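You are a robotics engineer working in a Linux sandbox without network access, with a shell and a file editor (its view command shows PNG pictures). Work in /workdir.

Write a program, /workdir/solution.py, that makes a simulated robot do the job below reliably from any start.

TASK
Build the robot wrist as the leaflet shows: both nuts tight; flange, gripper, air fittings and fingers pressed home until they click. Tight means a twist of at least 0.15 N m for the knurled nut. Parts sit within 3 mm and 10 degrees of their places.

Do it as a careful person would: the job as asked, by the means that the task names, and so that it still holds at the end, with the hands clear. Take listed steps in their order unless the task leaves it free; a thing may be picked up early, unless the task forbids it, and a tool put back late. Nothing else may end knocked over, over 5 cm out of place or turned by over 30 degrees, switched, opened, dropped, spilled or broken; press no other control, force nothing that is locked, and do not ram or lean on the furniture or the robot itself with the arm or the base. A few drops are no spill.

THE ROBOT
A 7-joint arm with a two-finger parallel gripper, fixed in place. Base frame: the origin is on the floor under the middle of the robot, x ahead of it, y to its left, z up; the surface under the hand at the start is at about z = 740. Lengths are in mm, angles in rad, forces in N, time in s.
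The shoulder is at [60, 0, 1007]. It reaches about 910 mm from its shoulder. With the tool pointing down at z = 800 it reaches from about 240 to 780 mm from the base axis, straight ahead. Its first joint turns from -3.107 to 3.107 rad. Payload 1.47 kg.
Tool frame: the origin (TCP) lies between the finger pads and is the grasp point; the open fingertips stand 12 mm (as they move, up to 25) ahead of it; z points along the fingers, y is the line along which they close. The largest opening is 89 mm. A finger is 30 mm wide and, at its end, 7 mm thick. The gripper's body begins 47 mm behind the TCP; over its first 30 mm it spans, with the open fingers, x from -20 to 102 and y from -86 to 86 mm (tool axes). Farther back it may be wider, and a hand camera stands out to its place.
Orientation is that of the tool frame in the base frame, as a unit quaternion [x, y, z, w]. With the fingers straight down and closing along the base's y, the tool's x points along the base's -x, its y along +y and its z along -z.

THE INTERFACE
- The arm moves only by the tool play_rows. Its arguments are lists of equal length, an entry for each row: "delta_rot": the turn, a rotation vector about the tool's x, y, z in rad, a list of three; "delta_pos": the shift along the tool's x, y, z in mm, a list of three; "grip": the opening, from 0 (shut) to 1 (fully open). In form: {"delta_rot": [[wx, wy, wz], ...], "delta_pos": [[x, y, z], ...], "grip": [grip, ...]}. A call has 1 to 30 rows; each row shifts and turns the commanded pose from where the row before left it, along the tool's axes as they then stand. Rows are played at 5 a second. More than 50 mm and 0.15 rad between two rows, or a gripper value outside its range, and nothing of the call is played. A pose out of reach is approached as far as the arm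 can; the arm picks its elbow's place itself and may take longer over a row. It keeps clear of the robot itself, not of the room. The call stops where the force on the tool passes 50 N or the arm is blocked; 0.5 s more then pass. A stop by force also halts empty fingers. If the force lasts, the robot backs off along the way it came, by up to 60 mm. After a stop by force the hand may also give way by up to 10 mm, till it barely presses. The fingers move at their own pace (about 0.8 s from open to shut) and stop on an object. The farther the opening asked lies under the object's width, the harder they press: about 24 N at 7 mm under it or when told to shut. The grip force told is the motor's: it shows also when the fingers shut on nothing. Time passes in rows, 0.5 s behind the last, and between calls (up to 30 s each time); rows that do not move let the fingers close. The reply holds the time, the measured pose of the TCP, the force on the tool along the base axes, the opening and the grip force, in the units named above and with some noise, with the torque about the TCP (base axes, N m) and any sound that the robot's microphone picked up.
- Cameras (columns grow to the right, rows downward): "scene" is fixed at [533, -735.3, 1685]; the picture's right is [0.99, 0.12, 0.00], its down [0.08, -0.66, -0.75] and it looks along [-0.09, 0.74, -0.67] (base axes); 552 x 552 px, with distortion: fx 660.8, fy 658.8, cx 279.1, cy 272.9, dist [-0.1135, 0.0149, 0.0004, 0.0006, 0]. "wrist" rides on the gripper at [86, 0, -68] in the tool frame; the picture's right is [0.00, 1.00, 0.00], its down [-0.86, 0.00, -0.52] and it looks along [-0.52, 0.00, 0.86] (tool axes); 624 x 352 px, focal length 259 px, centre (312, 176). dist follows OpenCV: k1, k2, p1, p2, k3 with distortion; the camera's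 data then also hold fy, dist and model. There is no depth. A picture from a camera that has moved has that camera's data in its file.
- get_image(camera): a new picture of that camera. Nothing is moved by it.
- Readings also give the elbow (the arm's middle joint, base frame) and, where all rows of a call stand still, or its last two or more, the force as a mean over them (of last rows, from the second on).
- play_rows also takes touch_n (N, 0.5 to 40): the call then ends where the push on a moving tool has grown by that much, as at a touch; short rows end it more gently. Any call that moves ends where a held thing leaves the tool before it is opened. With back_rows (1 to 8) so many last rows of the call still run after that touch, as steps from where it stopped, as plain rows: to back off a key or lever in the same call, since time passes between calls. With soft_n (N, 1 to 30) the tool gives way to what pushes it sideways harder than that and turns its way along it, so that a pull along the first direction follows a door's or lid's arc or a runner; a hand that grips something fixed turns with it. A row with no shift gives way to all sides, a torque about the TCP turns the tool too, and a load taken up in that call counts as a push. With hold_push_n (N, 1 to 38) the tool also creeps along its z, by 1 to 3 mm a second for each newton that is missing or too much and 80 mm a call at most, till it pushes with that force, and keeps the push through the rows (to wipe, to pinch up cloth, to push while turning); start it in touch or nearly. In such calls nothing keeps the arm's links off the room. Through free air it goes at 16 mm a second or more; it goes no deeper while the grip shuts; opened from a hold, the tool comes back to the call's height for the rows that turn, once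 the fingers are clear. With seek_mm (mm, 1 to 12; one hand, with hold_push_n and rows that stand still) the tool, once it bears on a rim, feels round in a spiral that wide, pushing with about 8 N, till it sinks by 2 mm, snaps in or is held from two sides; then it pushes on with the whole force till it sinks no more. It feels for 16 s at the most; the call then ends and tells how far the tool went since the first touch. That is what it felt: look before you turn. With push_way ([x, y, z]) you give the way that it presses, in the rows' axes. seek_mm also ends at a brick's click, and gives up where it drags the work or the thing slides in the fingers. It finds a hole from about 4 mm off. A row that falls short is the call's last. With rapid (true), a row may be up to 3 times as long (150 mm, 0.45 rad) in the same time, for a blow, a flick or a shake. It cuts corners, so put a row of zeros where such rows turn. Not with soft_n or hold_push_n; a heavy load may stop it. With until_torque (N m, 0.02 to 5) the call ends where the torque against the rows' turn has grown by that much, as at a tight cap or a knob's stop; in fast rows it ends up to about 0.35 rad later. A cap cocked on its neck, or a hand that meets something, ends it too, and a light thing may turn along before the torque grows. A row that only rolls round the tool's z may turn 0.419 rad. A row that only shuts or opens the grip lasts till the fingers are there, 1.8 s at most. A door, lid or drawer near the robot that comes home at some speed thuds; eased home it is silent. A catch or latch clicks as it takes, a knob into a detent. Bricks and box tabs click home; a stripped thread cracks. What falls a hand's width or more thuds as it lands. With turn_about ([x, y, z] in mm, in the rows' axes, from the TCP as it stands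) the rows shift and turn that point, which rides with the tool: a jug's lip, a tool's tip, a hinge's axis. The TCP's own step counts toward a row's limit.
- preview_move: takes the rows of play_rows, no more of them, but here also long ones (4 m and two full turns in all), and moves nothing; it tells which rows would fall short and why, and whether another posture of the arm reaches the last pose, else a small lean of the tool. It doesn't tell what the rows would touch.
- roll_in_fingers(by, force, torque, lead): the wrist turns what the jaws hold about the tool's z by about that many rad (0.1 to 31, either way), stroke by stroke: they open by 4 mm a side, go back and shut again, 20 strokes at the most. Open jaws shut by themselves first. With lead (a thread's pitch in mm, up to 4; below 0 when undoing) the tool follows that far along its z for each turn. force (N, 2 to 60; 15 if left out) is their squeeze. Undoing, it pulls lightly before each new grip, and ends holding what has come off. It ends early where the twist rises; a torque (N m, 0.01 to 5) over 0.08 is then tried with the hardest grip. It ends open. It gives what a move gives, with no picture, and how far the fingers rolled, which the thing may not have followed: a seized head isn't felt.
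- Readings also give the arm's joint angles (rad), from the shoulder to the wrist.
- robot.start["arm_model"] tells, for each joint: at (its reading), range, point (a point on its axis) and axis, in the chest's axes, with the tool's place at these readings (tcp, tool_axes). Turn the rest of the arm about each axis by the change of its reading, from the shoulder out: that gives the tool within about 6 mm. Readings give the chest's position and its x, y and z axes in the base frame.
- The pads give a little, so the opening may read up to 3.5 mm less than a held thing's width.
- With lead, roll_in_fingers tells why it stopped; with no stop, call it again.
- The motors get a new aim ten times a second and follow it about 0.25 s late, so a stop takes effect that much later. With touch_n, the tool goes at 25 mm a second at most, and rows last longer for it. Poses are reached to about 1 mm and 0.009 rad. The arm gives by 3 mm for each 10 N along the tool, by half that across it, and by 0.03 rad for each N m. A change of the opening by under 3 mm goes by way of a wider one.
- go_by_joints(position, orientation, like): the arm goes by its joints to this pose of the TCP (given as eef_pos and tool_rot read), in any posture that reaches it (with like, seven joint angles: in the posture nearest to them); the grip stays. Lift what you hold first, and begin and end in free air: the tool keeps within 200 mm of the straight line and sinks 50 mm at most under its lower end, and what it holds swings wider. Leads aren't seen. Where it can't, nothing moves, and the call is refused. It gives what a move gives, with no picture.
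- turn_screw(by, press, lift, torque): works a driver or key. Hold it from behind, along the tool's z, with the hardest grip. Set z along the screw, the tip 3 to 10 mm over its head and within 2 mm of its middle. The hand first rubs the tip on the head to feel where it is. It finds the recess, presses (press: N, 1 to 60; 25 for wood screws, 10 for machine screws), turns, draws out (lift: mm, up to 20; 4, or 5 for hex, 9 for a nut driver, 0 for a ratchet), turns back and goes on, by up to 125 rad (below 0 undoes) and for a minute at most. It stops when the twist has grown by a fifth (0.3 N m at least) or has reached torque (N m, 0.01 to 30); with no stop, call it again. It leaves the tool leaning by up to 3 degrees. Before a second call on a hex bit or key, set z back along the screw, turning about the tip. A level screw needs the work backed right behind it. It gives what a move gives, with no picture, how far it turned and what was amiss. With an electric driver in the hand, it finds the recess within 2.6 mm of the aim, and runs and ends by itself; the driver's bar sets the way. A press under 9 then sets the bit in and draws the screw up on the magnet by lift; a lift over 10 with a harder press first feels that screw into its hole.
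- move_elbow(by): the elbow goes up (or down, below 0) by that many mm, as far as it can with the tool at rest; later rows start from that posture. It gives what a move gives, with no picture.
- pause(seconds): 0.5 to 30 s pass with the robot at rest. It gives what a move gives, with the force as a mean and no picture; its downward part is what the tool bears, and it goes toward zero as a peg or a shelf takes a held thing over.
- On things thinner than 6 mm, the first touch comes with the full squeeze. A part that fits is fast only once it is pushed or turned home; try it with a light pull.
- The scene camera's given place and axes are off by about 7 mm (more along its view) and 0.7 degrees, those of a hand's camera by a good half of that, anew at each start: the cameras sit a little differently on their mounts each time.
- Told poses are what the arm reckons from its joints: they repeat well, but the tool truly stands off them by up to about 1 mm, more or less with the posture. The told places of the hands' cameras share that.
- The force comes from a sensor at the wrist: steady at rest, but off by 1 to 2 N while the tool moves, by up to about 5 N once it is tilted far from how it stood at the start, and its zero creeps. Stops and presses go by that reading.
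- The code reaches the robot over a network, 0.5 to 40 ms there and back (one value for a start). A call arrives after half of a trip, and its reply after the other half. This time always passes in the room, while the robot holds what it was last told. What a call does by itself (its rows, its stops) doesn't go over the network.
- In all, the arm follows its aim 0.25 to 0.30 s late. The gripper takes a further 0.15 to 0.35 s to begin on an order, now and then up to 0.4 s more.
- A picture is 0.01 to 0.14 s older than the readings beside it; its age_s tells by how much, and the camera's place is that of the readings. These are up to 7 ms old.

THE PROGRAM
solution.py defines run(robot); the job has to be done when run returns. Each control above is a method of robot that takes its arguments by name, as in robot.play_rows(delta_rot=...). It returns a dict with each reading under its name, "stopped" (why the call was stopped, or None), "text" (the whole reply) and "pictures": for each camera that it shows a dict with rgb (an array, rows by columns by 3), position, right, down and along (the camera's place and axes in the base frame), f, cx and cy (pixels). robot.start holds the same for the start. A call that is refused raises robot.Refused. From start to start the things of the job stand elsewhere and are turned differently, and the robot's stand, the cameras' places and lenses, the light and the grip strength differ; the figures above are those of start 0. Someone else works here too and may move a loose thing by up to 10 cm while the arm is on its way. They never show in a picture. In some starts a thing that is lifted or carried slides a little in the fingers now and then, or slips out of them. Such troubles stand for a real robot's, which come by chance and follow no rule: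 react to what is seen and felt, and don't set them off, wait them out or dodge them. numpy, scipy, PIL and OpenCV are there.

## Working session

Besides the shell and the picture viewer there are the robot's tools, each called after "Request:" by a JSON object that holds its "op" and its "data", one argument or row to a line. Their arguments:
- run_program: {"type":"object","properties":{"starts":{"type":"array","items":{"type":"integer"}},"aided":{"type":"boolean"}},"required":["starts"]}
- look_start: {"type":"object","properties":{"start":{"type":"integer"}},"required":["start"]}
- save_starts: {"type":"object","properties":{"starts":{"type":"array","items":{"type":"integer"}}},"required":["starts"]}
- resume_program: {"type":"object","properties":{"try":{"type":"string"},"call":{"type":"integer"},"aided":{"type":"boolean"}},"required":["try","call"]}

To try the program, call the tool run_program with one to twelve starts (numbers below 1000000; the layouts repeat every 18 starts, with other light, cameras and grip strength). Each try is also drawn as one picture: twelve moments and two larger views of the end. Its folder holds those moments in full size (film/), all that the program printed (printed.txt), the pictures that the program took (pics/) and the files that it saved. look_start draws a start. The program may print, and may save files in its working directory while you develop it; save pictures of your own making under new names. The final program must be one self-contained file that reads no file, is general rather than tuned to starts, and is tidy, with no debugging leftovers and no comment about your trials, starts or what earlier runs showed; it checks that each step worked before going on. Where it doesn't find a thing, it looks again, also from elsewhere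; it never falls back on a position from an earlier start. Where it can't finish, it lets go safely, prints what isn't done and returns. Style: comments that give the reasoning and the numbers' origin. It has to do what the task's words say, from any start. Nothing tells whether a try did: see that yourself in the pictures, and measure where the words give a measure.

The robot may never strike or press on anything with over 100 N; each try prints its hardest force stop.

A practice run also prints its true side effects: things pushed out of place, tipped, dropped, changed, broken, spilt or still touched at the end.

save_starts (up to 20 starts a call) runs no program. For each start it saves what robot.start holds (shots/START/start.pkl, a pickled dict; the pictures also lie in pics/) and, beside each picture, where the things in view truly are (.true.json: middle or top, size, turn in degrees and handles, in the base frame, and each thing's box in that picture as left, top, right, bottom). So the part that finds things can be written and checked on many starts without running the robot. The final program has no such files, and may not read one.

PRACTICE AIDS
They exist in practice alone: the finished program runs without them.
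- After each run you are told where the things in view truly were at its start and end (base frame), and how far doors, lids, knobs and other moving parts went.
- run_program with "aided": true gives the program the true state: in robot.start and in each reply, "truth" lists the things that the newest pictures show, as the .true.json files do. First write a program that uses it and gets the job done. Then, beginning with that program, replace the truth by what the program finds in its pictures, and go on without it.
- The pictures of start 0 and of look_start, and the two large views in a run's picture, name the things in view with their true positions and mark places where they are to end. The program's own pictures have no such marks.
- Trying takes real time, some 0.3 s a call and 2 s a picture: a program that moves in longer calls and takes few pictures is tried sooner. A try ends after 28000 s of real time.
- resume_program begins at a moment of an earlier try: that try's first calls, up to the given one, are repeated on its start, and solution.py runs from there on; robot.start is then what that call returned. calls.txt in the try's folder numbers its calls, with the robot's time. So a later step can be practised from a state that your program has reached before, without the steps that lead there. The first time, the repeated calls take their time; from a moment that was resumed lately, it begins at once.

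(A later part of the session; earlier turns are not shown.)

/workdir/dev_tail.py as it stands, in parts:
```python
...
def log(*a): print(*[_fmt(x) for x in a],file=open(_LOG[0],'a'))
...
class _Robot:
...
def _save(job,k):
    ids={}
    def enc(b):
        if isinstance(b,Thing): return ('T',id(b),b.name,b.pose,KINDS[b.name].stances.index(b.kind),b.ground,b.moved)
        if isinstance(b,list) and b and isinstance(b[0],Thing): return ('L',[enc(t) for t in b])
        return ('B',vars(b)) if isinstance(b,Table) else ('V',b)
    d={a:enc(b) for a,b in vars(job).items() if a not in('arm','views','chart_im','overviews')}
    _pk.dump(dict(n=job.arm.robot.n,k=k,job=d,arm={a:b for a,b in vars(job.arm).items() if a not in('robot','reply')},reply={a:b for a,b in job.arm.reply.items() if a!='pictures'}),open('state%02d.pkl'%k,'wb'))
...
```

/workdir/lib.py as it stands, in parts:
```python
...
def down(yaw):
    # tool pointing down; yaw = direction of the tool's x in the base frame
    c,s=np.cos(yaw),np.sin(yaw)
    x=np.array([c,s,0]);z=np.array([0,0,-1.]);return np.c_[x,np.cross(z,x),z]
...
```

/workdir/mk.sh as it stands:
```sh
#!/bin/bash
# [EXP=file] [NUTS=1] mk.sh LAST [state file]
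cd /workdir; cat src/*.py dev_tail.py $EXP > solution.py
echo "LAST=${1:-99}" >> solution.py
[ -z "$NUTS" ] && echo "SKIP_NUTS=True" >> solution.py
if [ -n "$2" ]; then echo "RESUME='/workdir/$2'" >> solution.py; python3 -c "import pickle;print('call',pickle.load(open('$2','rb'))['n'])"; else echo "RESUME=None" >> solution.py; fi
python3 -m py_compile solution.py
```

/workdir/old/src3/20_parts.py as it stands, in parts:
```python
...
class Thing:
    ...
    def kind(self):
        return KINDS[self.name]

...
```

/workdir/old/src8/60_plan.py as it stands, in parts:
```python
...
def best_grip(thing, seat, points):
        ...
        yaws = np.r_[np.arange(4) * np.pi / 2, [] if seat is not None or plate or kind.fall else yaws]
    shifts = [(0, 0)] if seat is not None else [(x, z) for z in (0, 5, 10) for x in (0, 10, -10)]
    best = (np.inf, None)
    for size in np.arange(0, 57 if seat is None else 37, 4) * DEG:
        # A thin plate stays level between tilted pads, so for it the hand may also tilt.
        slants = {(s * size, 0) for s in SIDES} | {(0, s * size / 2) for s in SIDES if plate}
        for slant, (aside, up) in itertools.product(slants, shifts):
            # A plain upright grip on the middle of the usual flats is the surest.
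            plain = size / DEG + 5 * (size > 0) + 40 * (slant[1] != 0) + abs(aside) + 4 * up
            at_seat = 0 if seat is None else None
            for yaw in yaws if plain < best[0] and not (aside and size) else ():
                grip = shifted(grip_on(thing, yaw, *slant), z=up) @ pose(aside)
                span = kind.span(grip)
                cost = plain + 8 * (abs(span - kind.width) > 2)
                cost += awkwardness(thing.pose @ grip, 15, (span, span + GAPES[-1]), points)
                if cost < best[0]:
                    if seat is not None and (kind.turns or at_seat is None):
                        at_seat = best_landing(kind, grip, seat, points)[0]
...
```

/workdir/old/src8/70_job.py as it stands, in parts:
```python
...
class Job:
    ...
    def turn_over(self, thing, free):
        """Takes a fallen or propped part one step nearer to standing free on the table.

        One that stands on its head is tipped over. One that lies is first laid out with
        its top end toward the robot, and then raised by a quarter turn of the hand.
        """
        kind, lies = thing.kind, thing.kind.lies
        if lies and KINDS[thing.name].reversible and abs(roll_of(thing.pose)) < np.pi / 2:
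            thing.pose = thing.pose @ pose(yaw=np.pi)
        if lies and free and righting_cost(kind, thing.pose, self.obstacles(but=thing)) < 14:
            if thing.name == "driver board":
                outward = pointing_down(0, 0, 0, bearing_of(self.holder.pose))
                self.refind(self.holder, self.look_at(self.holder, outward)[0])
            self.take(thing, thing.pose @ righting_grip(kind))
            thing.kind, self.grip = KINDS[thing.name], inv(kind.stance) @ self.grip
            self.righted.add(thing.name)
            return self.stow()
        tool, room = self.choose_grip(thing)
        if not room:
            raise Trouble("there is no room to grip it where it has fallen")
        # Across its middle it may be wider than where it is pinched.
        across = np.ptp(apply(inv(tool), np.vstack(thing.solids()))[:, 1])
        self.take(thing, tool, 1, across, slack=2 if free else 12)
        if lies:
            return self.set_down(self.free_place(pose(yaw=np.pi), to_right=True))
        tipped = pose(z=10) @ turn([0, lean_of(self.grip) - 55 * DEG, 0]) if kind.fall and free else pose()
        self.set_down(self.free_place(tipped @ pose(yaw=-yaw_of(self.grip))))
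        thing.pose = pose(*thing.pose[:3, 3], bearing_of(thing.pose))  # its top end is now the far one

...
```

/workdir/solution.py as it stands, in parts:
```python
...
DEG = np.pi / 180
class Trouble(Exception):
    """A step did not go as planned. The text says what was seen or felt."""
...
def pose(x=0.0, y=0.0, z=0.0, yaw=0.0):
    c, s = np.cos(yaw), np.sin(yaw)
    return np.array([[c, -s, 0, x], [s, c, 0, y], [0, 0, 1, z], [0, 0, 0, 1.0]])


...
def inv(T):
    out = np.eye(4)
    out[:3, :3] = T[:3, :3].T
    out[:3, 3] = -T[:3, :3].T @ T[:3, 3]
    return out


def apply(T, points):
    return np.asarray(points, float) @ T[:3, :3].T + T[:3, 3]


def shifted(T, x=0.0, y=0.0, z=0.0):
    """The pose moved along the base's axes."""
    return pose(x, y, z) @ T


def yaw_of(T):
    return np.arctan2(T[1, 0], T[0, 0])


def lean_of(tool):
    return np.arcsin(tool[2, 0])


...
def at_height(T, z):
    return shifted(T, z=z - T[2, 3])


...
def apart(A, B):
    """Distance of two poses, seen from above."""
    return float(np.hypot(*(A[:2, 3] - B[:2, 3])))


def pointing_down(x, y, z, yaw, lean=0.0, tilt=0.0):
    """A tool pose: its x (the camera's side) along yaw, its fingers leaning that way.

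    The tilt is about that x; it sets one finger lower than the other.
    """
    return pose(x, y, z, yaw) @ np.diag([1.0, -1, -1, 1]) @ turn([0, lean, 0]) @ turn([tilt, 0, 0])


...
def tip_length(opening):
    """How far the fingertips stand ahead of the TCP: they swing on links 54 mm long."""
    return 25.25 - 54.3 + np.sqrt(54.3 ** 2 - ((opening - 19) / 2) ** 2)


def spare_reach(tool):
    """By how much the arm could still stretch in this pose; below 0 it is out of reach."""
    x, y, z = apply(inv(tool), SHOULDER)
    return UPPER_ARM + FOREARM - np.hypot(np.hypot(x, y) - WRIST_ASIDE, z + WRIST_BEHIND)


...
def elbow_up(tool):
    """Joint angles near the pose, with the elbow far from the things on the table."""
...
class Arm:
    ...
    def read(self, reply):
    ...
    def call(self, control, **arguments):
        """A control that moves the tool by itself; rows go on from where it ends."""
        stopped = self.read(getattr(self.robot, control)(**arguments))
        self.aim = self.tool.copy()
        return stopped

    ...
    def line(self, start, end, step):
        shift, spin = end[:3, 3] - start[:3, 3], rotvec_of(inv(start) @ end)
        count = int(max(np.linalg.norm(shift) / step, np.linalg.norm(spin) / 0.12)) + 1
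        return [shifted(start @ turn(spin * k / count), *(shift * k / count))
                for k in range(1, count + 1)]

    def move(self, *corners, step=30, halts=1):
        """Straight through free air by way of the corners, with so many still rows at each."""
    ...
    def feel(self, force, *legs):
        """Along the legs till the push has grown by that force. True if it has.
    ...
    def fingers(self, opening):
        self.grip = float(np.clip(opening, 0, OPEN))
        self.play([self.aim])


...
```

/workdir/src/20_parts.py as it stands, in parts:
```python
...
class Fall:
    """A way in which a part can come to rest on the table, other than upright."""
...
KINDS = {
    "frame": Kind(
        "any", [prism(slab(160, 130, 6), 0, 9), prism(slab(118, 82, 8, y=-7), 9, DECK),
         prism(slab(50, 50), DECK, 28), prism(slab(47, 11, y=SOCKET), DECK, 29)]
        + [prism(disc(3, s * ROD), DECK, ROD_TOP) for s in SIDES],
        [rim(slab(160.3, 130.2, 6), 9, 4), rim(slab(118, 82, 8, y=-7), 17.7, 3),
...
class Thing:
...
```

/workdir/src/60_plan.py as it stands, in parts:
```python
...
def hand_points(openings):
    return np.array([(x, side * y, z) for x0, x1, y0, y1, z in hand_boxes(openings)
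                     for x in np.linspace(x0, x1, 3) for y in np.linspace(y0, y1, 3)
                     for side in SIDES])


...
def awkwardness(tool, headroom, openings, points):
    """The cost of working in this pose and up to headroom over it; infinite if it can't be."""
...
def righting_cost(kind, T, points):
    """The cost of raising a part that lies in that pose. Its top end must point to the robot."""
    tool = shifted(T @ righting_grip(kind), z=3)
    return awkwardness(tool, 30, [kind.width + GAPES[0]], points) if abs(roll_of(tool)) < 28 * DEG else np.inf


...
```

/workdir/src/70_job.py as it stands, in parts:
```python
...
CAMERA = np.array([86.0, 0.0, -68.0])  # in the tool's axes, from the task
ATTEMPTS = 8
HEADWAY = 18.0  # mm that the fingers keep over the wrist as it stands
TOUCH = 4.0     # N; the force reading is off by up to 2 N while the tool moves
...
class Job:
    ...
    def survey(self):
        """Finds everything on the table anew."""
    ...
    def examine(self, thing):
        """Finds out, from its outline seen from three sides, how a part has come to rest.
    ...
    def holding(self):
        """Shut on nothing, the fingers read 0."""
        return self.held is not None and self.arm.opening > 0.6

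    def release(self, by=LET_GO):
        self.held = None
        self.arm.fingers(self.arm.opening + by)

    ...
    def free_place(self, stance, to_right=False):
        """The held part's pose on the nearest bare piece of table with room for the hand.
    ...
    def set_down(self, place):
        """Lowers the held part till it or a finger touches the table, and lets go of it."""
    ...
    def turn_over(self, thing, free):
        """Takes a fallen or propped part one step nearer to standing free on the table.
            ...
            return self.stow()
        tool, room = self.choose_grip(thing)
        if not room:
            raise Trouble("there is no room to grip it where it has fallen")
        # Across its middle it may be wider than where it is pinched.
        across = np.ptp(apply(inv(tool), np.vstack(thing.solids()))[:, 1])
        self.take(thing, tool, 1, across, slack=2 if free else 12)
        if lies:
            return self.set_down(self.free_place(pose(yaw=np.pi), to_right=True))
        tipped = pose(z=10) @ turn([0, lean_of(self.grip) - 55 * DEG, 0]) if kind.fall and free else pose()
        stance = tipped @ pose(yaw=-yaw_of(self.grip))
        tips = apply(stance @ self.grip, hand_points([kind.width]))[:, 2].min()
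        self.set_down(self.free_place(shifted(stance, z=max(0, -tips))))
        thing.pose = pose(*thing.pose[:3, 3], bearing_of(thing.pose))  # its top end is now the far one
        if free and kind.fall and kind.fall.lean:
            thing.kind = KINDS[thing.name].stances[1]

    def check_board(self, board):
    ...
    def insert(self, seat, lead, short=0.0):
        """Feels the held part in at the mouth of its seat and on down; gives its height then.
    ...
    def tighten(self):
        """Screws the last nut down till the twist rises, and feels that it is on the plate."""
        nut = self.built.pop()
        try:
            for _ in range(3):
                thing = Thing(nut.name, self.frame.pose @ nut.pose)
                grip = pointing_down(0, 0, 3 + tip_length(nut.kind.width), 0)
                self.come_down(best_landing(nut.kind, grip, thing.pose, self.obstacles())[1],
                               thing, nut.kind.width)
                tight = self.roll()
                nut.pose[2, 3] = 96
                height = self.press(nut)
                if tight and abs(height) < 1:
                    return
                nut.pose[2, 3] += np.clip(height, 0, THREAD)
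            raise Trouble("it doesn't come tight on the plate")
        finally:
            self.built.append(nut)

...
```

```bash
cd /workdir && python3 - <<'E'
import cv2,numpy as np
R=[[(143,376),(143,378),(143,380)],[(143,395),(143,397),(143,399)],[(143,447),(143,449),(143,451)],[(141,406),(141,408),(141,410)],[(141,459),(141,461),(141,463)]]
cv2.imwrite('tmp/v.png',np.vstack([np.hstack([cv2.resize(cv2.imread(f'runs/039_start{s}/pics/{n}_wrist.png'),None,fx=.75,fy=.75) for s,n in r]) for r in R]))
E
sed -n '/    def find_small/,/^    def [a-z_]*(self.*XXX/p' src/50_survey.py | head -75; sed -n '/    def match/,/    def /p' src/50_survey.py; sed -n '/^def best_grip/,/^def grip_on/p;/^def righting_grip/,/^def low_route/p' src/60_plan.py; sed -n '/    def set_down/,/    def turn_over/p' src/70_job.py
```

```text
    def find_small(self, names, before, refuted):
        """Explains what is left on the table by the named things, the thickest patch first.

        Gives the things that it found, and the best guesses at the patches left over.
        What stood there before comes first, and what a close look has refuted last.
        Only where nothing stood before, and not in the first survey, can a thing lie fallen.
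        """
        candidates, guesses = [], []
        for patch in range(len(names) + 20):
            depth = cv2.distanceTransform(self.taken(), cv2.DIST_L2, 5) * self.grain
            _, thickness, _, cell = cv2.minMaxLoc(depth)
            if thickness < 3:
                break
            spot, matches = self.place(cell), []
            known = [old.name for old in before or () if apart(old.pose, pose(*spot)) < 12]
            for name in sorted(set(names)):
                kind = KINDS[name]
                size = np.abs(np.vstack(kind.solids)[:, :2]).max()
                if 0.5 * thickness < size < 6 * thickness:
                    matches += [self.match(name, stance, spot, 8 + 0.8 * size)
                                for stance in ([kind] if known or before is None else kind.stances)]
            matches = [(gain * share, share, thing) for gain, share, thing in matches if share > 0.18]
            if matches:
                most, surety, thing = max(matches, key=lambda m: m[0])
                for worth, share, t in matches:
                    doubts = sum(old.name == t.name and apart(old.pose, t.pose) < 12 for old in refuted)
                    trust = (2 if t.name in known else 1) / (1 + 1.5 * doubts)
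                    candidates.append((trust * share * worth / most, patch, t))
                if surety > 0.4:
                    guesses.append((patch, thing))
                self.account_for(thing.solids(), 12 if thickness > 20 else 6)
            self.account_for([prism(disc(thickness, *spot[:2]), TABLE, TABLE + 7)], 4)
        names, found = list(names), {}
        for score, patch, thing in sorted(candidates, key=lambda t: -t[0]):
            if thing.name in names and patch not in found and score > 0.1:
                thing.share = score  # dev
                found[patch] = thing
                names.remove(thing.name)
        return list(found.values()), [thing for patch, thing in guesses if patch not in found]


def find_stray(name, views, spot, reach, known):
    """How and where a part rests within reach of a spot: on the table or on a known solid.

    Gives how sure that is, and the part.
    """
    matches, side = [], 2 * reach + 70
    levels = levels_near(spot, reach, known) | {TABLE + KINDS[name].rests * (name in PLATES)}
    for level in levels:
        middle = pose(*spot[:2], level)
        chart = Chart(views, Table(middle @ pose(-side / 2), side, side), side / 200, known).trim()
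        for kind in KINDS[name].stances:
            gain, share, thing = chart.match(name, kind, middle[:3, 3], reach)
            thing.ground = level
            if level in levels_near(thing.pose[:2, 3], kind.radius, known) or name in PLATES:
                matches.append((gain, share, thing))
    find_stray.matches = matches  # dev
    if KINDS[name].colour == "grey":
        share, thing = find_standing(name, views[:4], spot, reach, known)
        if share > 0.65:  # other things' edges reach about 0.45
            return share, thing
    return max(matches, key=lambda match: match[0], default=(0, 0, None))[1:]


def find_standing(name, views, spot, reach, known):
    """The same for an upright part on a known solid, by its edges: grey hardly shows on grey."""
    kind, best = KINDS[name], (0, None)
    covers = [view.cover([solid for solid in known if broad_top(solid) is None]) for view in views]
    for level in levels_near(spot, reach, known) - {TABLE}:
        for view, cover in zip(views[:2], covers):
            T = search(view, kind, pose(*spot[:2], level), reach, [0], cover)
            T = locate(view, kind, T, 3, np.pi / 2)[0]
            x, share = fit(views, covers, kind, lambda x: T @ pose(*x), (3, 3, 1, 0.1))
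            if share > best[0] and level in levels_near(T[:2, 3], kind.radius, known):
                best = (share, Thing(name, T @ pose(*x), kind, level))
    def match(self, name, kind, spot, radius):
        """Where near the spot a thing of that kind explains the pictures best.

        Gives the evidence that it covers, how sure that is (0 to 1), and the thing. It is
        sure where three pictures or more show its shape filled and bare table round it.
        """
        slack, half = int(radius / self.grain) + 1, int((kind.radius + 1.3 * kind.height) / self.grain) + 2
        middle = np.round(self.cell(spot))
        corner, span = middle - half - slack, 2 * (half + slack) + 1
        layers = [Layer(layer.eye, *(crop(i, corner, span) for i in (layer.tones, layer.filled, layer.open)))
                  for layer in self.layers]
        layers = [(layer, layer.evidence(kind.colour)) for layer in layers if layer.open.any()]
        count = int(2 * np.pi * kind.radius / (2.5 * self.grain) / kind.turns) if kind.turns else 1
        best = (-np.inf, None)
        for yaw in np.arange(count) * 2 * np.pi / count / max(kind.turns, 1):
            thing = Thing(name, pose(*self.place(middle), yaw), kind)
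            solids, gains = thing.solids(), np.zeros((2 * slack + 1,) * 2, np.float32)
            for layer, evidence in layers:
                mask = self.shadow(layer, solids, middle - half, (2 * half + 1,) * 2)
                gains += cv2.matchTemplate(evidence, np.float32(mask), cv2.TM_CCORR)
            _, gain, _, at = cv2.minMaxLoc(gains)
            if gain > best[0]:
                best = (gain, Thing(name, pose(*self.place(middle + at - slack), yaw), kind))
        gain, thing = best
        area, whole, ring, clear = 0, [], 1, 0
        for layer, _ in layers:
            mask = self.shadow(layer, thing.solids(), corner, (span, span))
            seen = (mask & layer.open).sum()
            if seen:
                around = cv2.dilate(mask, np.ones((11, 11))) > cv2.dilate(mask, np.ones((5, 5)))
                area, ring = area + seen, ring + around.sum()
                clear += ((1 - layer.filled) * layer.open)[around].sum()
                whole.append(mask.sum())
        share = gain / max(area, 2.5 * np.median(whole)) if whole else 0.0
        return gain, share * (0.4 + 0.6 * clear / ring), thing

    def find_small(self, names, before, refuted):
def best_grip(thing, seat, points):
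    """The grip that leaves most room where the thing stands and at its seat; None if none does.

    The hand leans only as far as the arm's reach makes it. Without a seat the part is just
    to be fetched: the pads need not meet its flats, and in a tight spot they may take it
    with their edge, or higher up.
    """
    kind, plate = thing.kind, thing.name in PLATES
    lean = kind.fall.lean if kind.fall else 0
    yaws = np.arange(24) * np.pi / 12 + bearing_of(thing.pose) - yaw_of(thing.pose)
    if kind.length:
        yaws = np.r_[np.arange(4) * np.pi / 2, [] if seat is not None or plate or kind.fall else yaws]
    shifts = [(0, 0)] if seat is not None else [(x, z) for z in (0, 5, 10) for x in (0, 10, -10)]
    best = (np.inf, None)
    for size in np.arange(0, 57 if seat is None else 37, 4) * DEG:
        # A thin plate stays level between tilted pads, so for it the hand may also tilt.
        slants = {(s * size, 0) for s in SIDES} | {(0, s * size / 2) for s in SIDES if plate}
        for slant, (aside, up) in itertools.product(slants, shifts):
            # A plain upright grip on the middle of the usual flats is the surest.
            plain = (abs(slant[0] - lean) + 2 * abs(slant[1])) / DEG
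            plain += 5 * (size > 0) + 40 * (slant[1] != 0) + abs(aside) + 4 * up
            at_seat = 0 if seat is None else None
            for yaw in yaws if plain < best[0] and not (aside and size) else ():
                grip = shifted(grip_on(thing, yaw, *slant), z=up) @ pose(aside)
                span = kind.span(grip)
                cost = plain + 8 * (abs(span - kind.width) > 2)
                cost += awkwardness(thing.pose @ grip, 15, (span, span + GAPES[-1]), points)
                if cost < best[0]:
                    if seat is not None and (kind.turns or at_seat is None):
                        at_seat = best_landing(kind, grip, seat, points)[0]
                    best = min(best, (cost + at_seat, grip), key=lambda pair: pair[0])
    return best[1]


def righting_grip(kind):
def righting_grip(kind):
    """The tool's pose in a lying part's axes from which a quarter turn stands it up.
    """The tool's pose in a lying part's axes from which a quarter turn stands it up.


    The hand comes from the part's top end, leaning by 60 degrees: any more and the wrist
    The hand comes from the part's top end, leaning by 60 degrees: any more and the wrist
    meets the table, any less and the camera does after the turn.
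    meets the table, any less and the camera does after the turn.
    """
    """
    corner = pointing_down(apply(kind.stance, [0, 0, kind.fall.pinch])[0], 0, kind.tips + 1, np.pi, 60 * DEG)
    corner = pointing_down(apply(kind.stance, [0, 0, kind.fall.pinch])[0], 0, kind.tips + 1, np.pi, 60 * DEG)
    return corner @ pose(15, 0, -tip_length(kind.width))
    return corner @ pose(15, 0, -tip_length(kind.width))




def righting_cost(kind, T, points):
def righting_cost(kind, T, points):
    """The cost of raising a part that lies in that pose. Its top end must point to the robot."""
    """The cost of raising a part that lies in that pose. Its top end must point to the robot."""
    tool = shifted(T @ righting_grip(kind), z=3)
    tool = shifted(T @ righting_grip(kind), z=3)
    return awkwardness(tool, 30, [kind.width + GAPES[0]], points) if abs(roll_of(tool)) < 28 * DEG else np.inf
    return awkwardness(tool, 30, [kind.width + GAPES[0]], points) if abs(roll_of(tool)) < 28 * DEG else np.inf




def low_route(start, end, outline, points, table):
def low_route(start, end, outline, points, table):
    """Poses from over the start to over the end, for the outline given in the tool's axes.

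    The route bows round the things on the table where that saves climbing over them: a
    part that slips then falls a short way, onto bare table, and can be picked up again.
    """
    def cells(p):
        return tuple(np.moveaxis(np.clip(np.int32(p[..., :2] / 4 + 300), 0, 599), -1, 0))

    relief = np.full((600, 600), TABLE, np.float32)
    np.maximum.at(relief, cells(points), points[:, 2] + HANG - BERTH)
    relief = cv2.dilate(relief, cv2.getStructuringElement(cv2.MORPH_ELLIPSE, (int(BERTH / 2) + 1,) * 2))
    first, last = (course_of(at_height(T, TABLE + 80)) for T in (start, end))
    way = last - first
    count = int(max(apart(start, end) / 18, np.abs(way[3:]).max() / 0.09)) + 2
    aside = np.r_[-way[1], way[0], 0, 0, 0, 0]
    ball = np.vstack([prism(disc(WRIST_SIZE * np.sin(a))[::4], *[-WRIST_SIZE * np.cos(a)] * 2)[:8]
                      for a in (0.3, 0.9, 1.5)])
    best = (np.inf, None)
    for bow in (0, 0.1, -0.1, 0.2, -0.2, 0.3, -0.3, 0.45, -0.45):
        tools = [on_course(*first + t * way + bow * np.sin(np.pi * t) * aside)
                 for t in np.linspace(0, 1, count)]
        places = np.array([T[:3, 3] for T in tools])
        if bow and apply(inv(table.front), places[count // 4:-count // 4])[:, 0].min() < 40:
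            continue  # too near the table's edge
        swept = np.array([np.vstack([apply(T, outline), wrist_of(T)[0] + ball]) - [0, 0, T[2, 3]]
                          for T in tools])
        heights = (relief[cells(swept)] + BERTH - swept[..., 2]).max(1)
        heights = np.maximum(heights, min(start[2, 3], end[2, 3]))
        heights[[0, -1]] = np.maximum(heights[[0, -1]], [start[2, 3], end[2, 3]])
        # It climbs no more steeply than 3 in 2, and each 25 mm of height doubles a step's cost.
        steps = np.r_[0, np.maximum(np.linalg.norm(np.diff(places, axis=0), axis=1), 8)]
        along = np.cumsum(steps)
        heights = (heights - 1.5 * np.abs(along - along[:, None])).max(1)
        cost = steps @ (1 + (heights + swept[..., 2].min(1) - TABLE - BERTH) / 25)
        if cost < best[0]:
            best = (cost, [within_reach(at_height(T, z)) for T, z in zip(tools, heights)])
    return best[1]


def free_places(table):
    """Places on the table within easy reach, with x pointing away from the robot."""
    ahead = bearing_of(table.front @ pose(table.depth / 2))
    places = [pose(*SHOULDER[:2], TABLE, ahead + a * DEG) @ pose(r)
              for a in range(-75, 76, 3) for r in range(440, 651, 30)]
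    inside = apply(inv(table.front), [T[:3, 3] for T in places])
    return [T for T, (x, y, _) in zip(places, inside) if x > 60 and abs(y) < table.length / 2 - 80]


    def set_down(self, place):
        """Lowers the held part till it or a finger touches the table, and lets go of it."""
        thing = self.held
        self.glide(shifted(place @ self.grip, z=HANG))
        self.lower(place, 3)
        self.release(8)
        thing.pose, thing.ground = pose(*place[:2, 3], TABLE, yaw_of(place)), TABLE
        thing.moved = bool(KINDS[thing.name].falls)
        self.loose.append(thing)

    def stow(self):
        """Stands the held part on the table, or in its slot if it is the board."""
        if self.held.kind is not KINDS["driver board"] or not self.reslot():
            self.set_down(self.free_place(pose(yaw=-yaw_of(self.grip))))

    def reslot(self):
        """Puts the board back in the holder's slot. True if it has gone in.

        Held by its edges, it would tip in the fingers if it were rubbed over the slot. So it
        is set down again and again, a little farther across, till it goes 6 mm deeper.
        """
        arm, board, points = self.arm, self.held, self.obstacles()
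        slots = [self.holder.pose @ ON_HOLDER[board.name] @ pose(yaw=yaw) for yaw in (0, np.pi)]
        slots = [T for T in slots if spare_reach(shifted(T @ self.grip, z=25)) > 3
                 and clearance(T @ self.grip, [arm.opening + LET_GO], points) > 0]
        if not slots:
            return False
        slot, heights = min(slots, key=lambda T: abs(roll_of(T @ self.grip))), [6]
        self.glide(shifted(slot @ self.grip, z=25))
        for y in sorted(np.arange(-5, 6) * 0.7, key=abs):
            aim = slot @ pose(y=y)
            arm.move(at_height(arm.aim, (aim @ self.grip)[2, 3] + 16), shifted(aim @ self.grip, z=16))
            heights.append(self.lower(aim, 6))
            if heights[-1] < max(heights) - 4:
                self.release()
                board.pose, self.on_holder[board.name] = aim, inv(self.holder.pose) @ aim
                self.loose.append(board)
                return True
        return False

    def turn_over(self, thing, free):
```

View /workdir/tmp/v.png

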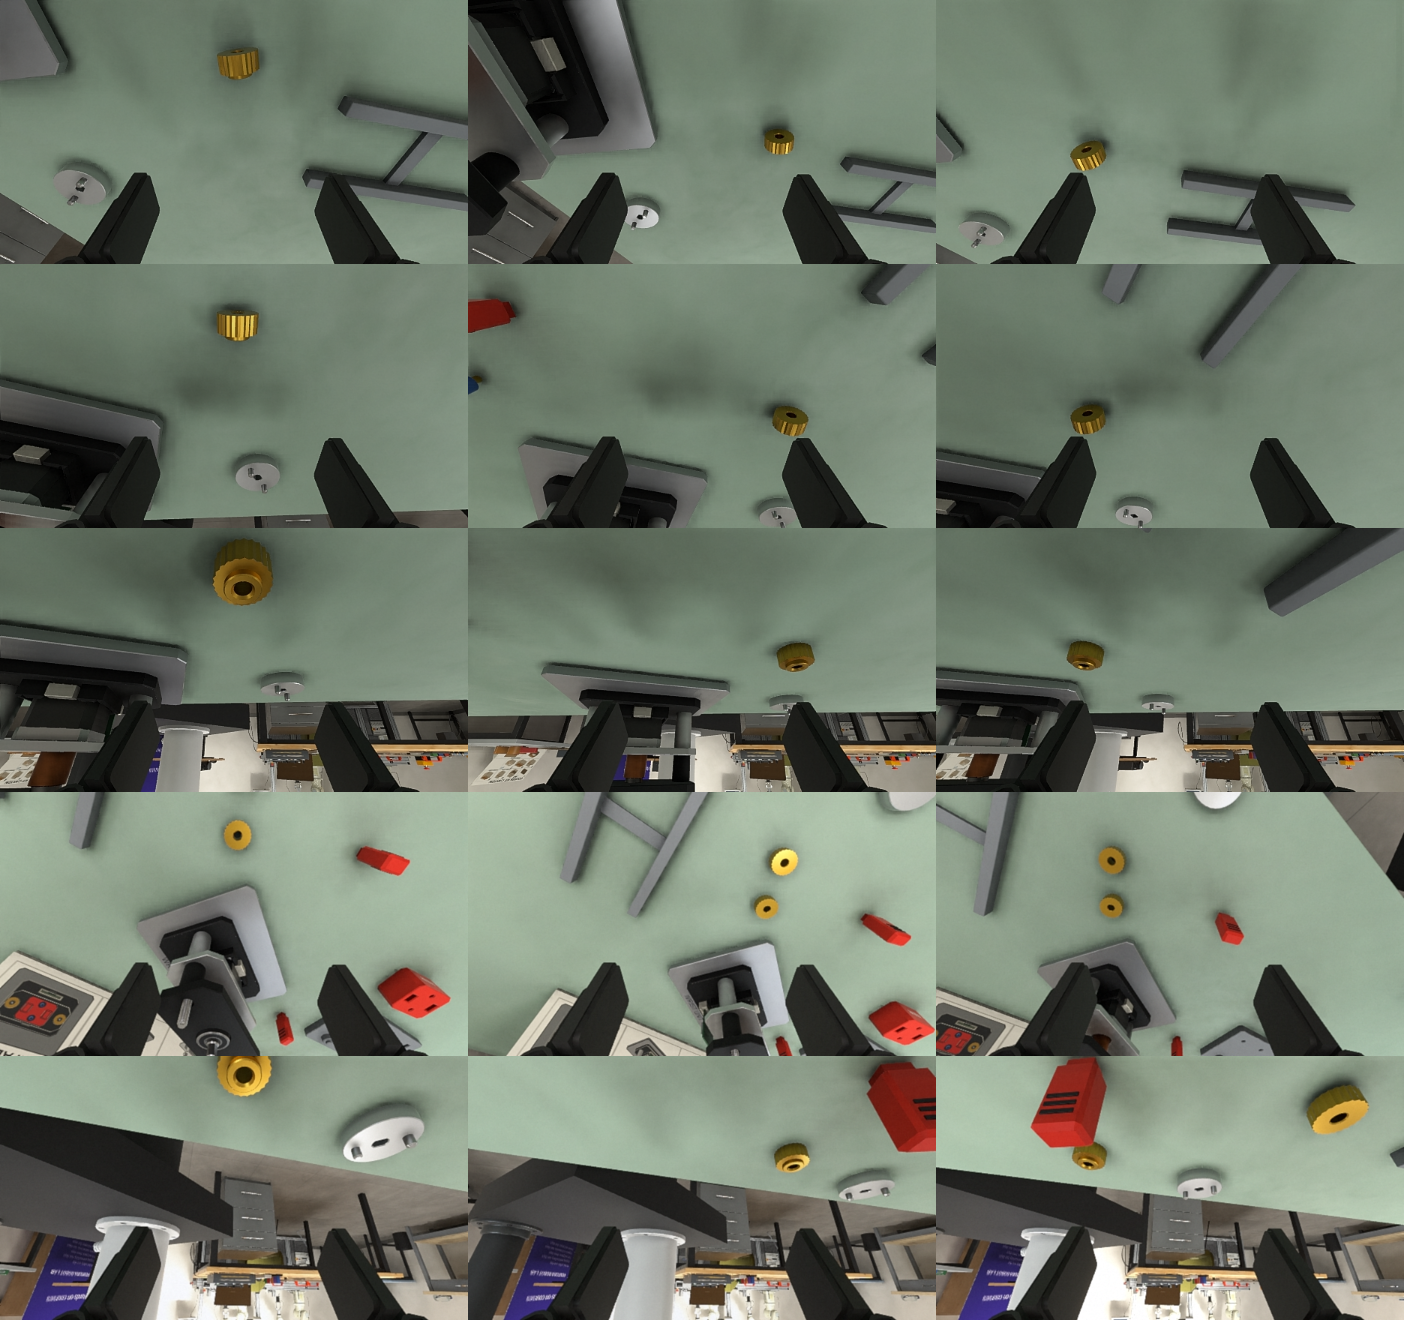

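```bash
cd /workdir && sed -n '/    def free_place/,/    def set_down/p' src/70_job.py; grep -n "class Fall" -B2 -A10 src/20_parts.py; grep -n "def grip_on" -A16 src/60_plan.py; grep -n '"knurled nut"' -B3 -A5 src/20_parts.py
```

```text
    def free_place(self, stance, to_right=False):
        """The held part's pose on the nearest bare piece of table with room for the hand.

        The stance is the part's pose in axes whose x leads about away from the robot. If
        the part is to be raised from there, there must be ample room for that too.
        """
        points, opening = self.obstacles(), min(OPEN, self.arm.opening + GAPES[0])
        best = (np.inf, None)
        for place in sorted(free_places(self.table), key=lambda T: apart(T, self.arm.aim)):
            bare = np.hypot(*(points[:, :2] - place[:2, 3]).T).min() - self.held.kind.radius
            for yaw in (0, 18, -18):
                T = place @ pose(yaw=yaw * DEG) @ stance
                cost = apart(T, self.arm.aim) / 10 + max(0, 45 - bare) + abs(yaw) / 4
                if cost < best[0] and bare > 8:
                    cost += awkwardness(shifted(T @ self.grip, z=4), 20, [opening], points)
                    if to_right:  # even if it comes to lie a little nearer to the robot
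                        cost += 2 * sum(righting_cost(self.held.kind, T @ pose(x), points) for x in (0, 20))
                    best = min(best, (cost, T), key=lambda pair: pair[0])
        if best[1] is None:
            raise Trouble("there is no room to set it down")
        return best[1]

    def set_down(self, place):
5-
6-@dataclass
7:class Fall:
8-    """A way in which a part can come to rest on the table, other than upright."""
9-    width: float              # between the pads
10-    pinch: float = None       # where along it the fingers' lower corner goes; None on its head
11-    spin: float = 0.0         # its turn about its own axis: at 0 its +x side is down
12-    dip: float = 0.0          # how its top end slopes down
13-    tips: float = 0.0         # height of what the fingertips must stay over
14-    lean: float = 0.0         # the hand's on it: leaning back, it can tip it over farther
15-
16-
17-@dataclass(eq=False)
67:def grip_on(thing, yaw, lean=0.0, tilt=0.0):
68-    """The tool's pose in a standing part's axes.
69-
70-    A leaning finger dips with one corner, so the part is then taken nearer to that corner.
71-    """
72-    kind = thing.kind
73-    span = kind.span(pose(yaw=yaw))
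74-    corner = np.clip(lean / (30 * DEG), -1, 1) * (0 if thing.name in PLATES else 9)
75-    dip = (15 - abs(corner)) * abs(np.sin(lean)) + (span / 2 + 10) * abs(np.sin(tilt))
76-    tips = max(kind.tips, thing.ground + 1.5 - thing.pose[2, 3]) + dip
77-    return pointing_down(0, 0, tips, yaw, lean, tilt) @ pose(corner, 0, -tip_length(min(span, OPEN)))
78-
79-
80-def awkwardness(tool, headroom, openings, points):
81-    """The cost of working in this pose and up to headroom over it; infinite if it can't be."""
82-    reach = min(spare_reach(shifted(tool, z=h)) for h in (0, headroom))
83-    if reach < 3 or max(openings) > OPEN:
130-        rests=19, width=26, tips=-2, lead=20, sunk=5, pierced=True, reversible=True,
131-        falls=(Fall(26, 8),)),
132-    # The nut has a low collar, which goes down. It is so squat that it takes 60 degrees to tip.
133:    "knurled nut": Kind(
134-        "yellow", [prism(disc(10.7), 0.3, 12.7)], [rim(disc(10.7), 12.7), rim(disc(3.1), 12.7)],
135-        width=22, tips=2, lead=ROD_TOP - 102, pierced=True,
136-        falls=(Fall(22, 12), Fall(22, tips=1.5, lean=-32 * DEG))),
137-    "tool flange": Kind(
138-        "grey", [prism(disc(20), 0, 10)] + [prism(disc(2.5, 13 * s), 10, 17) for s in SIDES],
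--
164-    ("motor plate", 0, 0, 58), ("shaft coupling", 0, 0, 60), ("output shaft", 0, 0, 73),
165-    ("short spacer", ROD, 0, 64), ("short spacer", -ROD, 0, 64),
166-    ("bearing plate", 0, 0, 88), ("ball bearing", 0, 0, 91),
167:    ("knurled nut", ROD, 0, 96 + THREAD), ("knurled nut", -ROD, 0, 96 + THREAD),
168-    ("tool flange", 0, 0, 102), ("gripper body", 0, 0, 112),
169-    ("air fitting", 0, 14, 135), ("air fitting", 0, -14, 135),
170-    ("gripper finger", 19, 0, 134), ("gripper finger", -19, 0, 134),
171-]
172-# Two parts wait on the holder, in its axes: the board in a slot, the bearing on a peg.
```

```bash
cd /workdir && python3 - <<'E'
def sub(p,*pairs):
    s=open(p).read()
    for a,b in pairs:
        assert s.count(a)==1,(p,a)
        s=s.replace(a,b)
    open(p,'w').write(s)
sub('src/20_parts.py',("    lean: float = 0.0         # the hand's on it: leaning back, it can tip it over farther\n",""),
 ("Fall(22, tips=1.5, lean=-32 * DEG)","Fall(22, tips=2)"),
 ("which goes down. It is so squat that it takes 60 degrees to tip.","which must go down: on its head it misses the thread."))
sub('src/60_plan.py',("    lean = kind.fall.lean if kind.fall else 0\n",""),
 ("""            plain = (abs(slant[0] - lean) + 2 * abs(slant[1])) / DEG
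            plain += 5 * (size > 0) + 40 * (slant[1] != 0) + abs(aside) + 4 * up
""","""            plain = size / DEG + 5 * (size > 0) + 40 * (slant[1] != 0) + abs(aside) + 4 * up
"""),
 ("def low_route(",'''def rocking(place, height):
    """The tool's poses for a quarter turn of a nut, with the fingers so high over the table.

    They go from 32 degrees back, where the camera nears the table, to 58 forward, where the
    wrist does. The tips' middle stays 5.5 mm short of the nut's: nearer, and their corner would
    stand out farther under the turned nut; farther, and the pads would miss its widest line.
    """
    return [place @ pointing_down(-5.5, 0, height + 15 * abs(np.sin(lean)), 0, lean) @ pose(z=-tip_length(22))
            for lean in np.linspace(-32, 58, 8) * DEG]


def low_route('''))
sub('src/70_job.py',
 ('''    def free_place(self, stance, to_right=False):''','''    def free_place(self, stance, further_cost=lambda place, points: 0):'''),
 ('''The stance is the part's pose in axes whose x leads about away from the robot. If
        the part is to be raised from there, there must be ample room for that too.''',
  '''The stance is the part's pose in axes whose x leads about away from the robot. The
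        further cost is that of what is to be done with the part there.'''),
 ('''                    if to_right:  # even if it comes to lie a little nearer to the robot
                        cost += 2 * sum(righting_cost(self.held.kind, T @ pose(x), points) for x in (0, 20))
''','''                    cost += further_cost(T, points)
'''),
 ('''            return self.set_down(self.free_place(pose(yaw=np.pi), to_right=True))
''','''            # There must be ample room to raise it, even if it comes to lie a little nearer.
            return self.set_down(self.free_place(pose(yaw=np.pi), lambda place, points: 2 * sum(
                righting_cost(kind, place @ pose(x), points) for x in (0, 20))))
        if thing.name == "knurled nut" and kind.fall and free:
            return self.flip(thing)
'''),
 ('''        stance = tipped @ pose(yaw=-yaw_of(self.grip))
        tips = apply(stance @ self.grip, hand_points([kind.width]))[:, 2].min()
        self.set_down(self.free_place(shifted(stance, z=max(0, -tips))))
''','''        self.set_down(self.free_place(tipped @ pose(yaw=-yaw_of(self.grip))))
'''),
 ('''        if free and kind.fall and kind.fall.lean:
            thing.kind = KINDS[thing.name].stances[1]
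''','''
    def flip(self, nut):
        """Sets the held nut down on its head, and turns it upright by two quarter turns.

        In between it rests on its rim, with the fingers beside it so that it can't roll away.
        """
        arm, back = self.arm, pose(yaw=yaw_of(self.grip))
        place = self.free_place(inv(back), lambda place, points: sum(
            2 * awkwardness(tool, 20, [nut.kind.width + 8], points) for tool in rocking(place @ back, 4)[::7]))
        self.set_down(place)
        place = place @ back
        for _ in range(2):
            arm.move(*[tool for tool in rocking(place, 3.5)[::-1] if lean_of(tool) < lean_of(arm.aim) + 0.1],
                     halts=0)
            arm.feel(TOUCH, (rocking(place, -3)[0], 0.7))
            arm.move(at_height(rocking(place, 0)[0], arm.tool[2, 3] + 1))
            log("   rocked back", inv(rocking(place, 0)[0]) @ arm.tool, arm.force)
            arm.fingers(0)
            self.held, self.grip = nut, inv(nut.pose) @ arm.tool
            log("   rocking grip", arm.opening)
            if not self.holding():
                raise Trouble("it has slipped out of the fingers")
            arm.move(*rocking(place, 14), halts=0)
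            arm.feel(TOUCH, (rocking(place, 3)[-1], 3), (rocking(place, -3)[-1], 0.7))
            log("   rocked forth", inv(rocking(place, 0)[-1]) @ arm.tool, arm.force)
            self.release(6)
            arm.call("pause", seconds=1.5)  # it drops 6 mm and has to settle
        nut.pose = place @ pose(-5)  # if it has ended on its rim, its top end is the far one
'''))
sub('src/70_job.py',("if tight and abs(height) < 1:","if tight and abs(height) < 2:  # the arm's own error in height reaches 1 mm"),("ATTEMPTS = 8","ATTEMPTS = 10"))
E
cat > tmp/e_flip2.py <<'E'
def run(robot):
    t0=_time.time(); job=Job(_Robot(robot)); arm=job.arm
    try:
        job.survey(); _save(job,0)
        nut=min([t for t in job.loose if t.name=='knurled nut'],key=lambda t:apart(t.pose,pose()))
        job.loose=[t for t in job.loose if t is nut or t.name!='knurled nut']+[Thing('ball bearing',t.pose) for t in job.loose if t is not nut and t.name=='knurled nut']
        nut.moved=True; nut.kind=KINDS[nut.name].stances[-1]; free=job.examine(nut); nut.kind=KINDS[nut.name].stances[-1]
        for k in range(5):
            log('TURN',k,'stance',KINDS[nut.name].stances.index(nut.kind),'free',free,nut.pose,'wall %.0f'%(_time.time()-t0))
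            if k and not nut.kind.fall and free: nut.kind=KINDS[nut.name].stances[-1]; log('UPRIGHT; again')
            if _time.time()-t0>235 or k==3: break
            job.turn_over(nut,free); free=job.examine(nut)
    except Exception:
        log('FAILED',_tb.format_exc())
    raise RuntimeError('practice build')
E
EXP=tmp/e_flip2.py ./mk.sh 0; grep -n "def lean_of" -A4 src/*.py; grep -n "def pointing_down" -A8 src/*.py; grep -n "to_right" src/*.py; python3 - <<'E'
import sys; sys.path.insert(0,'/workdir')
import solution as S, numpy as np
P=S.pose(500,100,740,0.2)
for T in S.rocking(P,0): 
    p=S.apply(S.inv(P)@T,[(x,0,S.tip_length(22)) for x in (-15,15)])
    print(round(S.lean_of(T)/S.DEG,1),p.round(1).tolist(),S.awkwardness(S.shifted(T,z=4),20,[30],np.array([[0,0,0.]])))
E
```

```text
src/10_base.py:60:def lean_of(tool):
src/10_base.py-61-    return np.arcsin(tool[2, 0])
src/10_base.py-62-
src/10_base.py-63-
src/10_base.py-64-def tilt_of(tool):
src/10_base.py:85:def pointing_down(x, y, z, yaw, lean=0.0, tilt=0.0):
src/10_base.py-86-    """A tool pose: its x (the camera's side) along yaw, its fingers leaning that way.
src/10_base.py-87-
src/10_base.py-88-    The tilt is about that x; it sets one finger lower than the other.
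src/10_base.py-89-    """
src/10_base.py-90-    return pose(x, y, z, yaw) @ np.diag([1.0, -1, -1, 1]) @ turn([0, lean, 0]) @ turn([tilt, 0, 0])
src/10_base.py-91-
src/10_base.py-92-
src/10_base.py-93-def disc(radius, x=0.0, y=0.0):
-32.0 [[-18.2, -0.0, 15.9], [7.2, -0.0, -0.0]] 1.9049216305489642
-19.1 [[-19.7, -0.0, 9.8], [8.7, -0.0, -0.0]] 1.9049252362722457
-6.3 [[-20.4, 0.0, 3.3], [9.4, 0.0, -0.0]] 1.9049292746528839
6.6 [[-20.4, -0.0, 0.0], [9.4, -0.0, 3.4]] 1.9049335719891871
19.4 [[-19.6, 0.0, -0.0], [8.6, 0.0, 10.0]] 1.9049379203712582
32.3 [[-18.2, 0.0, -0.0], [7.2, 0.0, 16.0]] 1.9049420847640557
45.1 [[-16.1, 0.0, -0.0], [5.1, 0.0, 21.3]] 1.904945816426804
58.0 [[-13.4, -0.0, 0.0], [2.4, -0.0, 25.4]] inf
```

```bash
cd /workdir && python3 - <<'E'
import sys; sys.path.insert(0,'/workdir')
import solution as S, numpy as np
for r in range(440,651,30):
    P=S.pose(60+r,0,740,0); R=S.rocking(P,4)
    print(r,[(round(S.spare_reach(S.shifted(T,z=20))),round(S.elbow_up(T)[5],2)) for T in R[::7]])
E
```

```text
440 [(133, np.float64(1.34)), (427, np.float64(-1.47))]
470 [(103, np.float64(1.41)), (404, np.float64(-1.37))]
500 [(73, np.float64(1.49)), (380, np.float64(-1.27))]
530 [(44, np.float64(1.59)), (354, np.float64(-1.19))]
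560 [(14, np.float64(1.74)), (328, np.float64(-1.11))]
590 [(-16, np.float64(1.91)), (301, np.float64(-1.03))]
620 [(-46, np.float64(1.91)), (274, np.float64(-0.96))]
650 [(-76, np.float64(1.91)), (246, np.float64(-0.88))]
```

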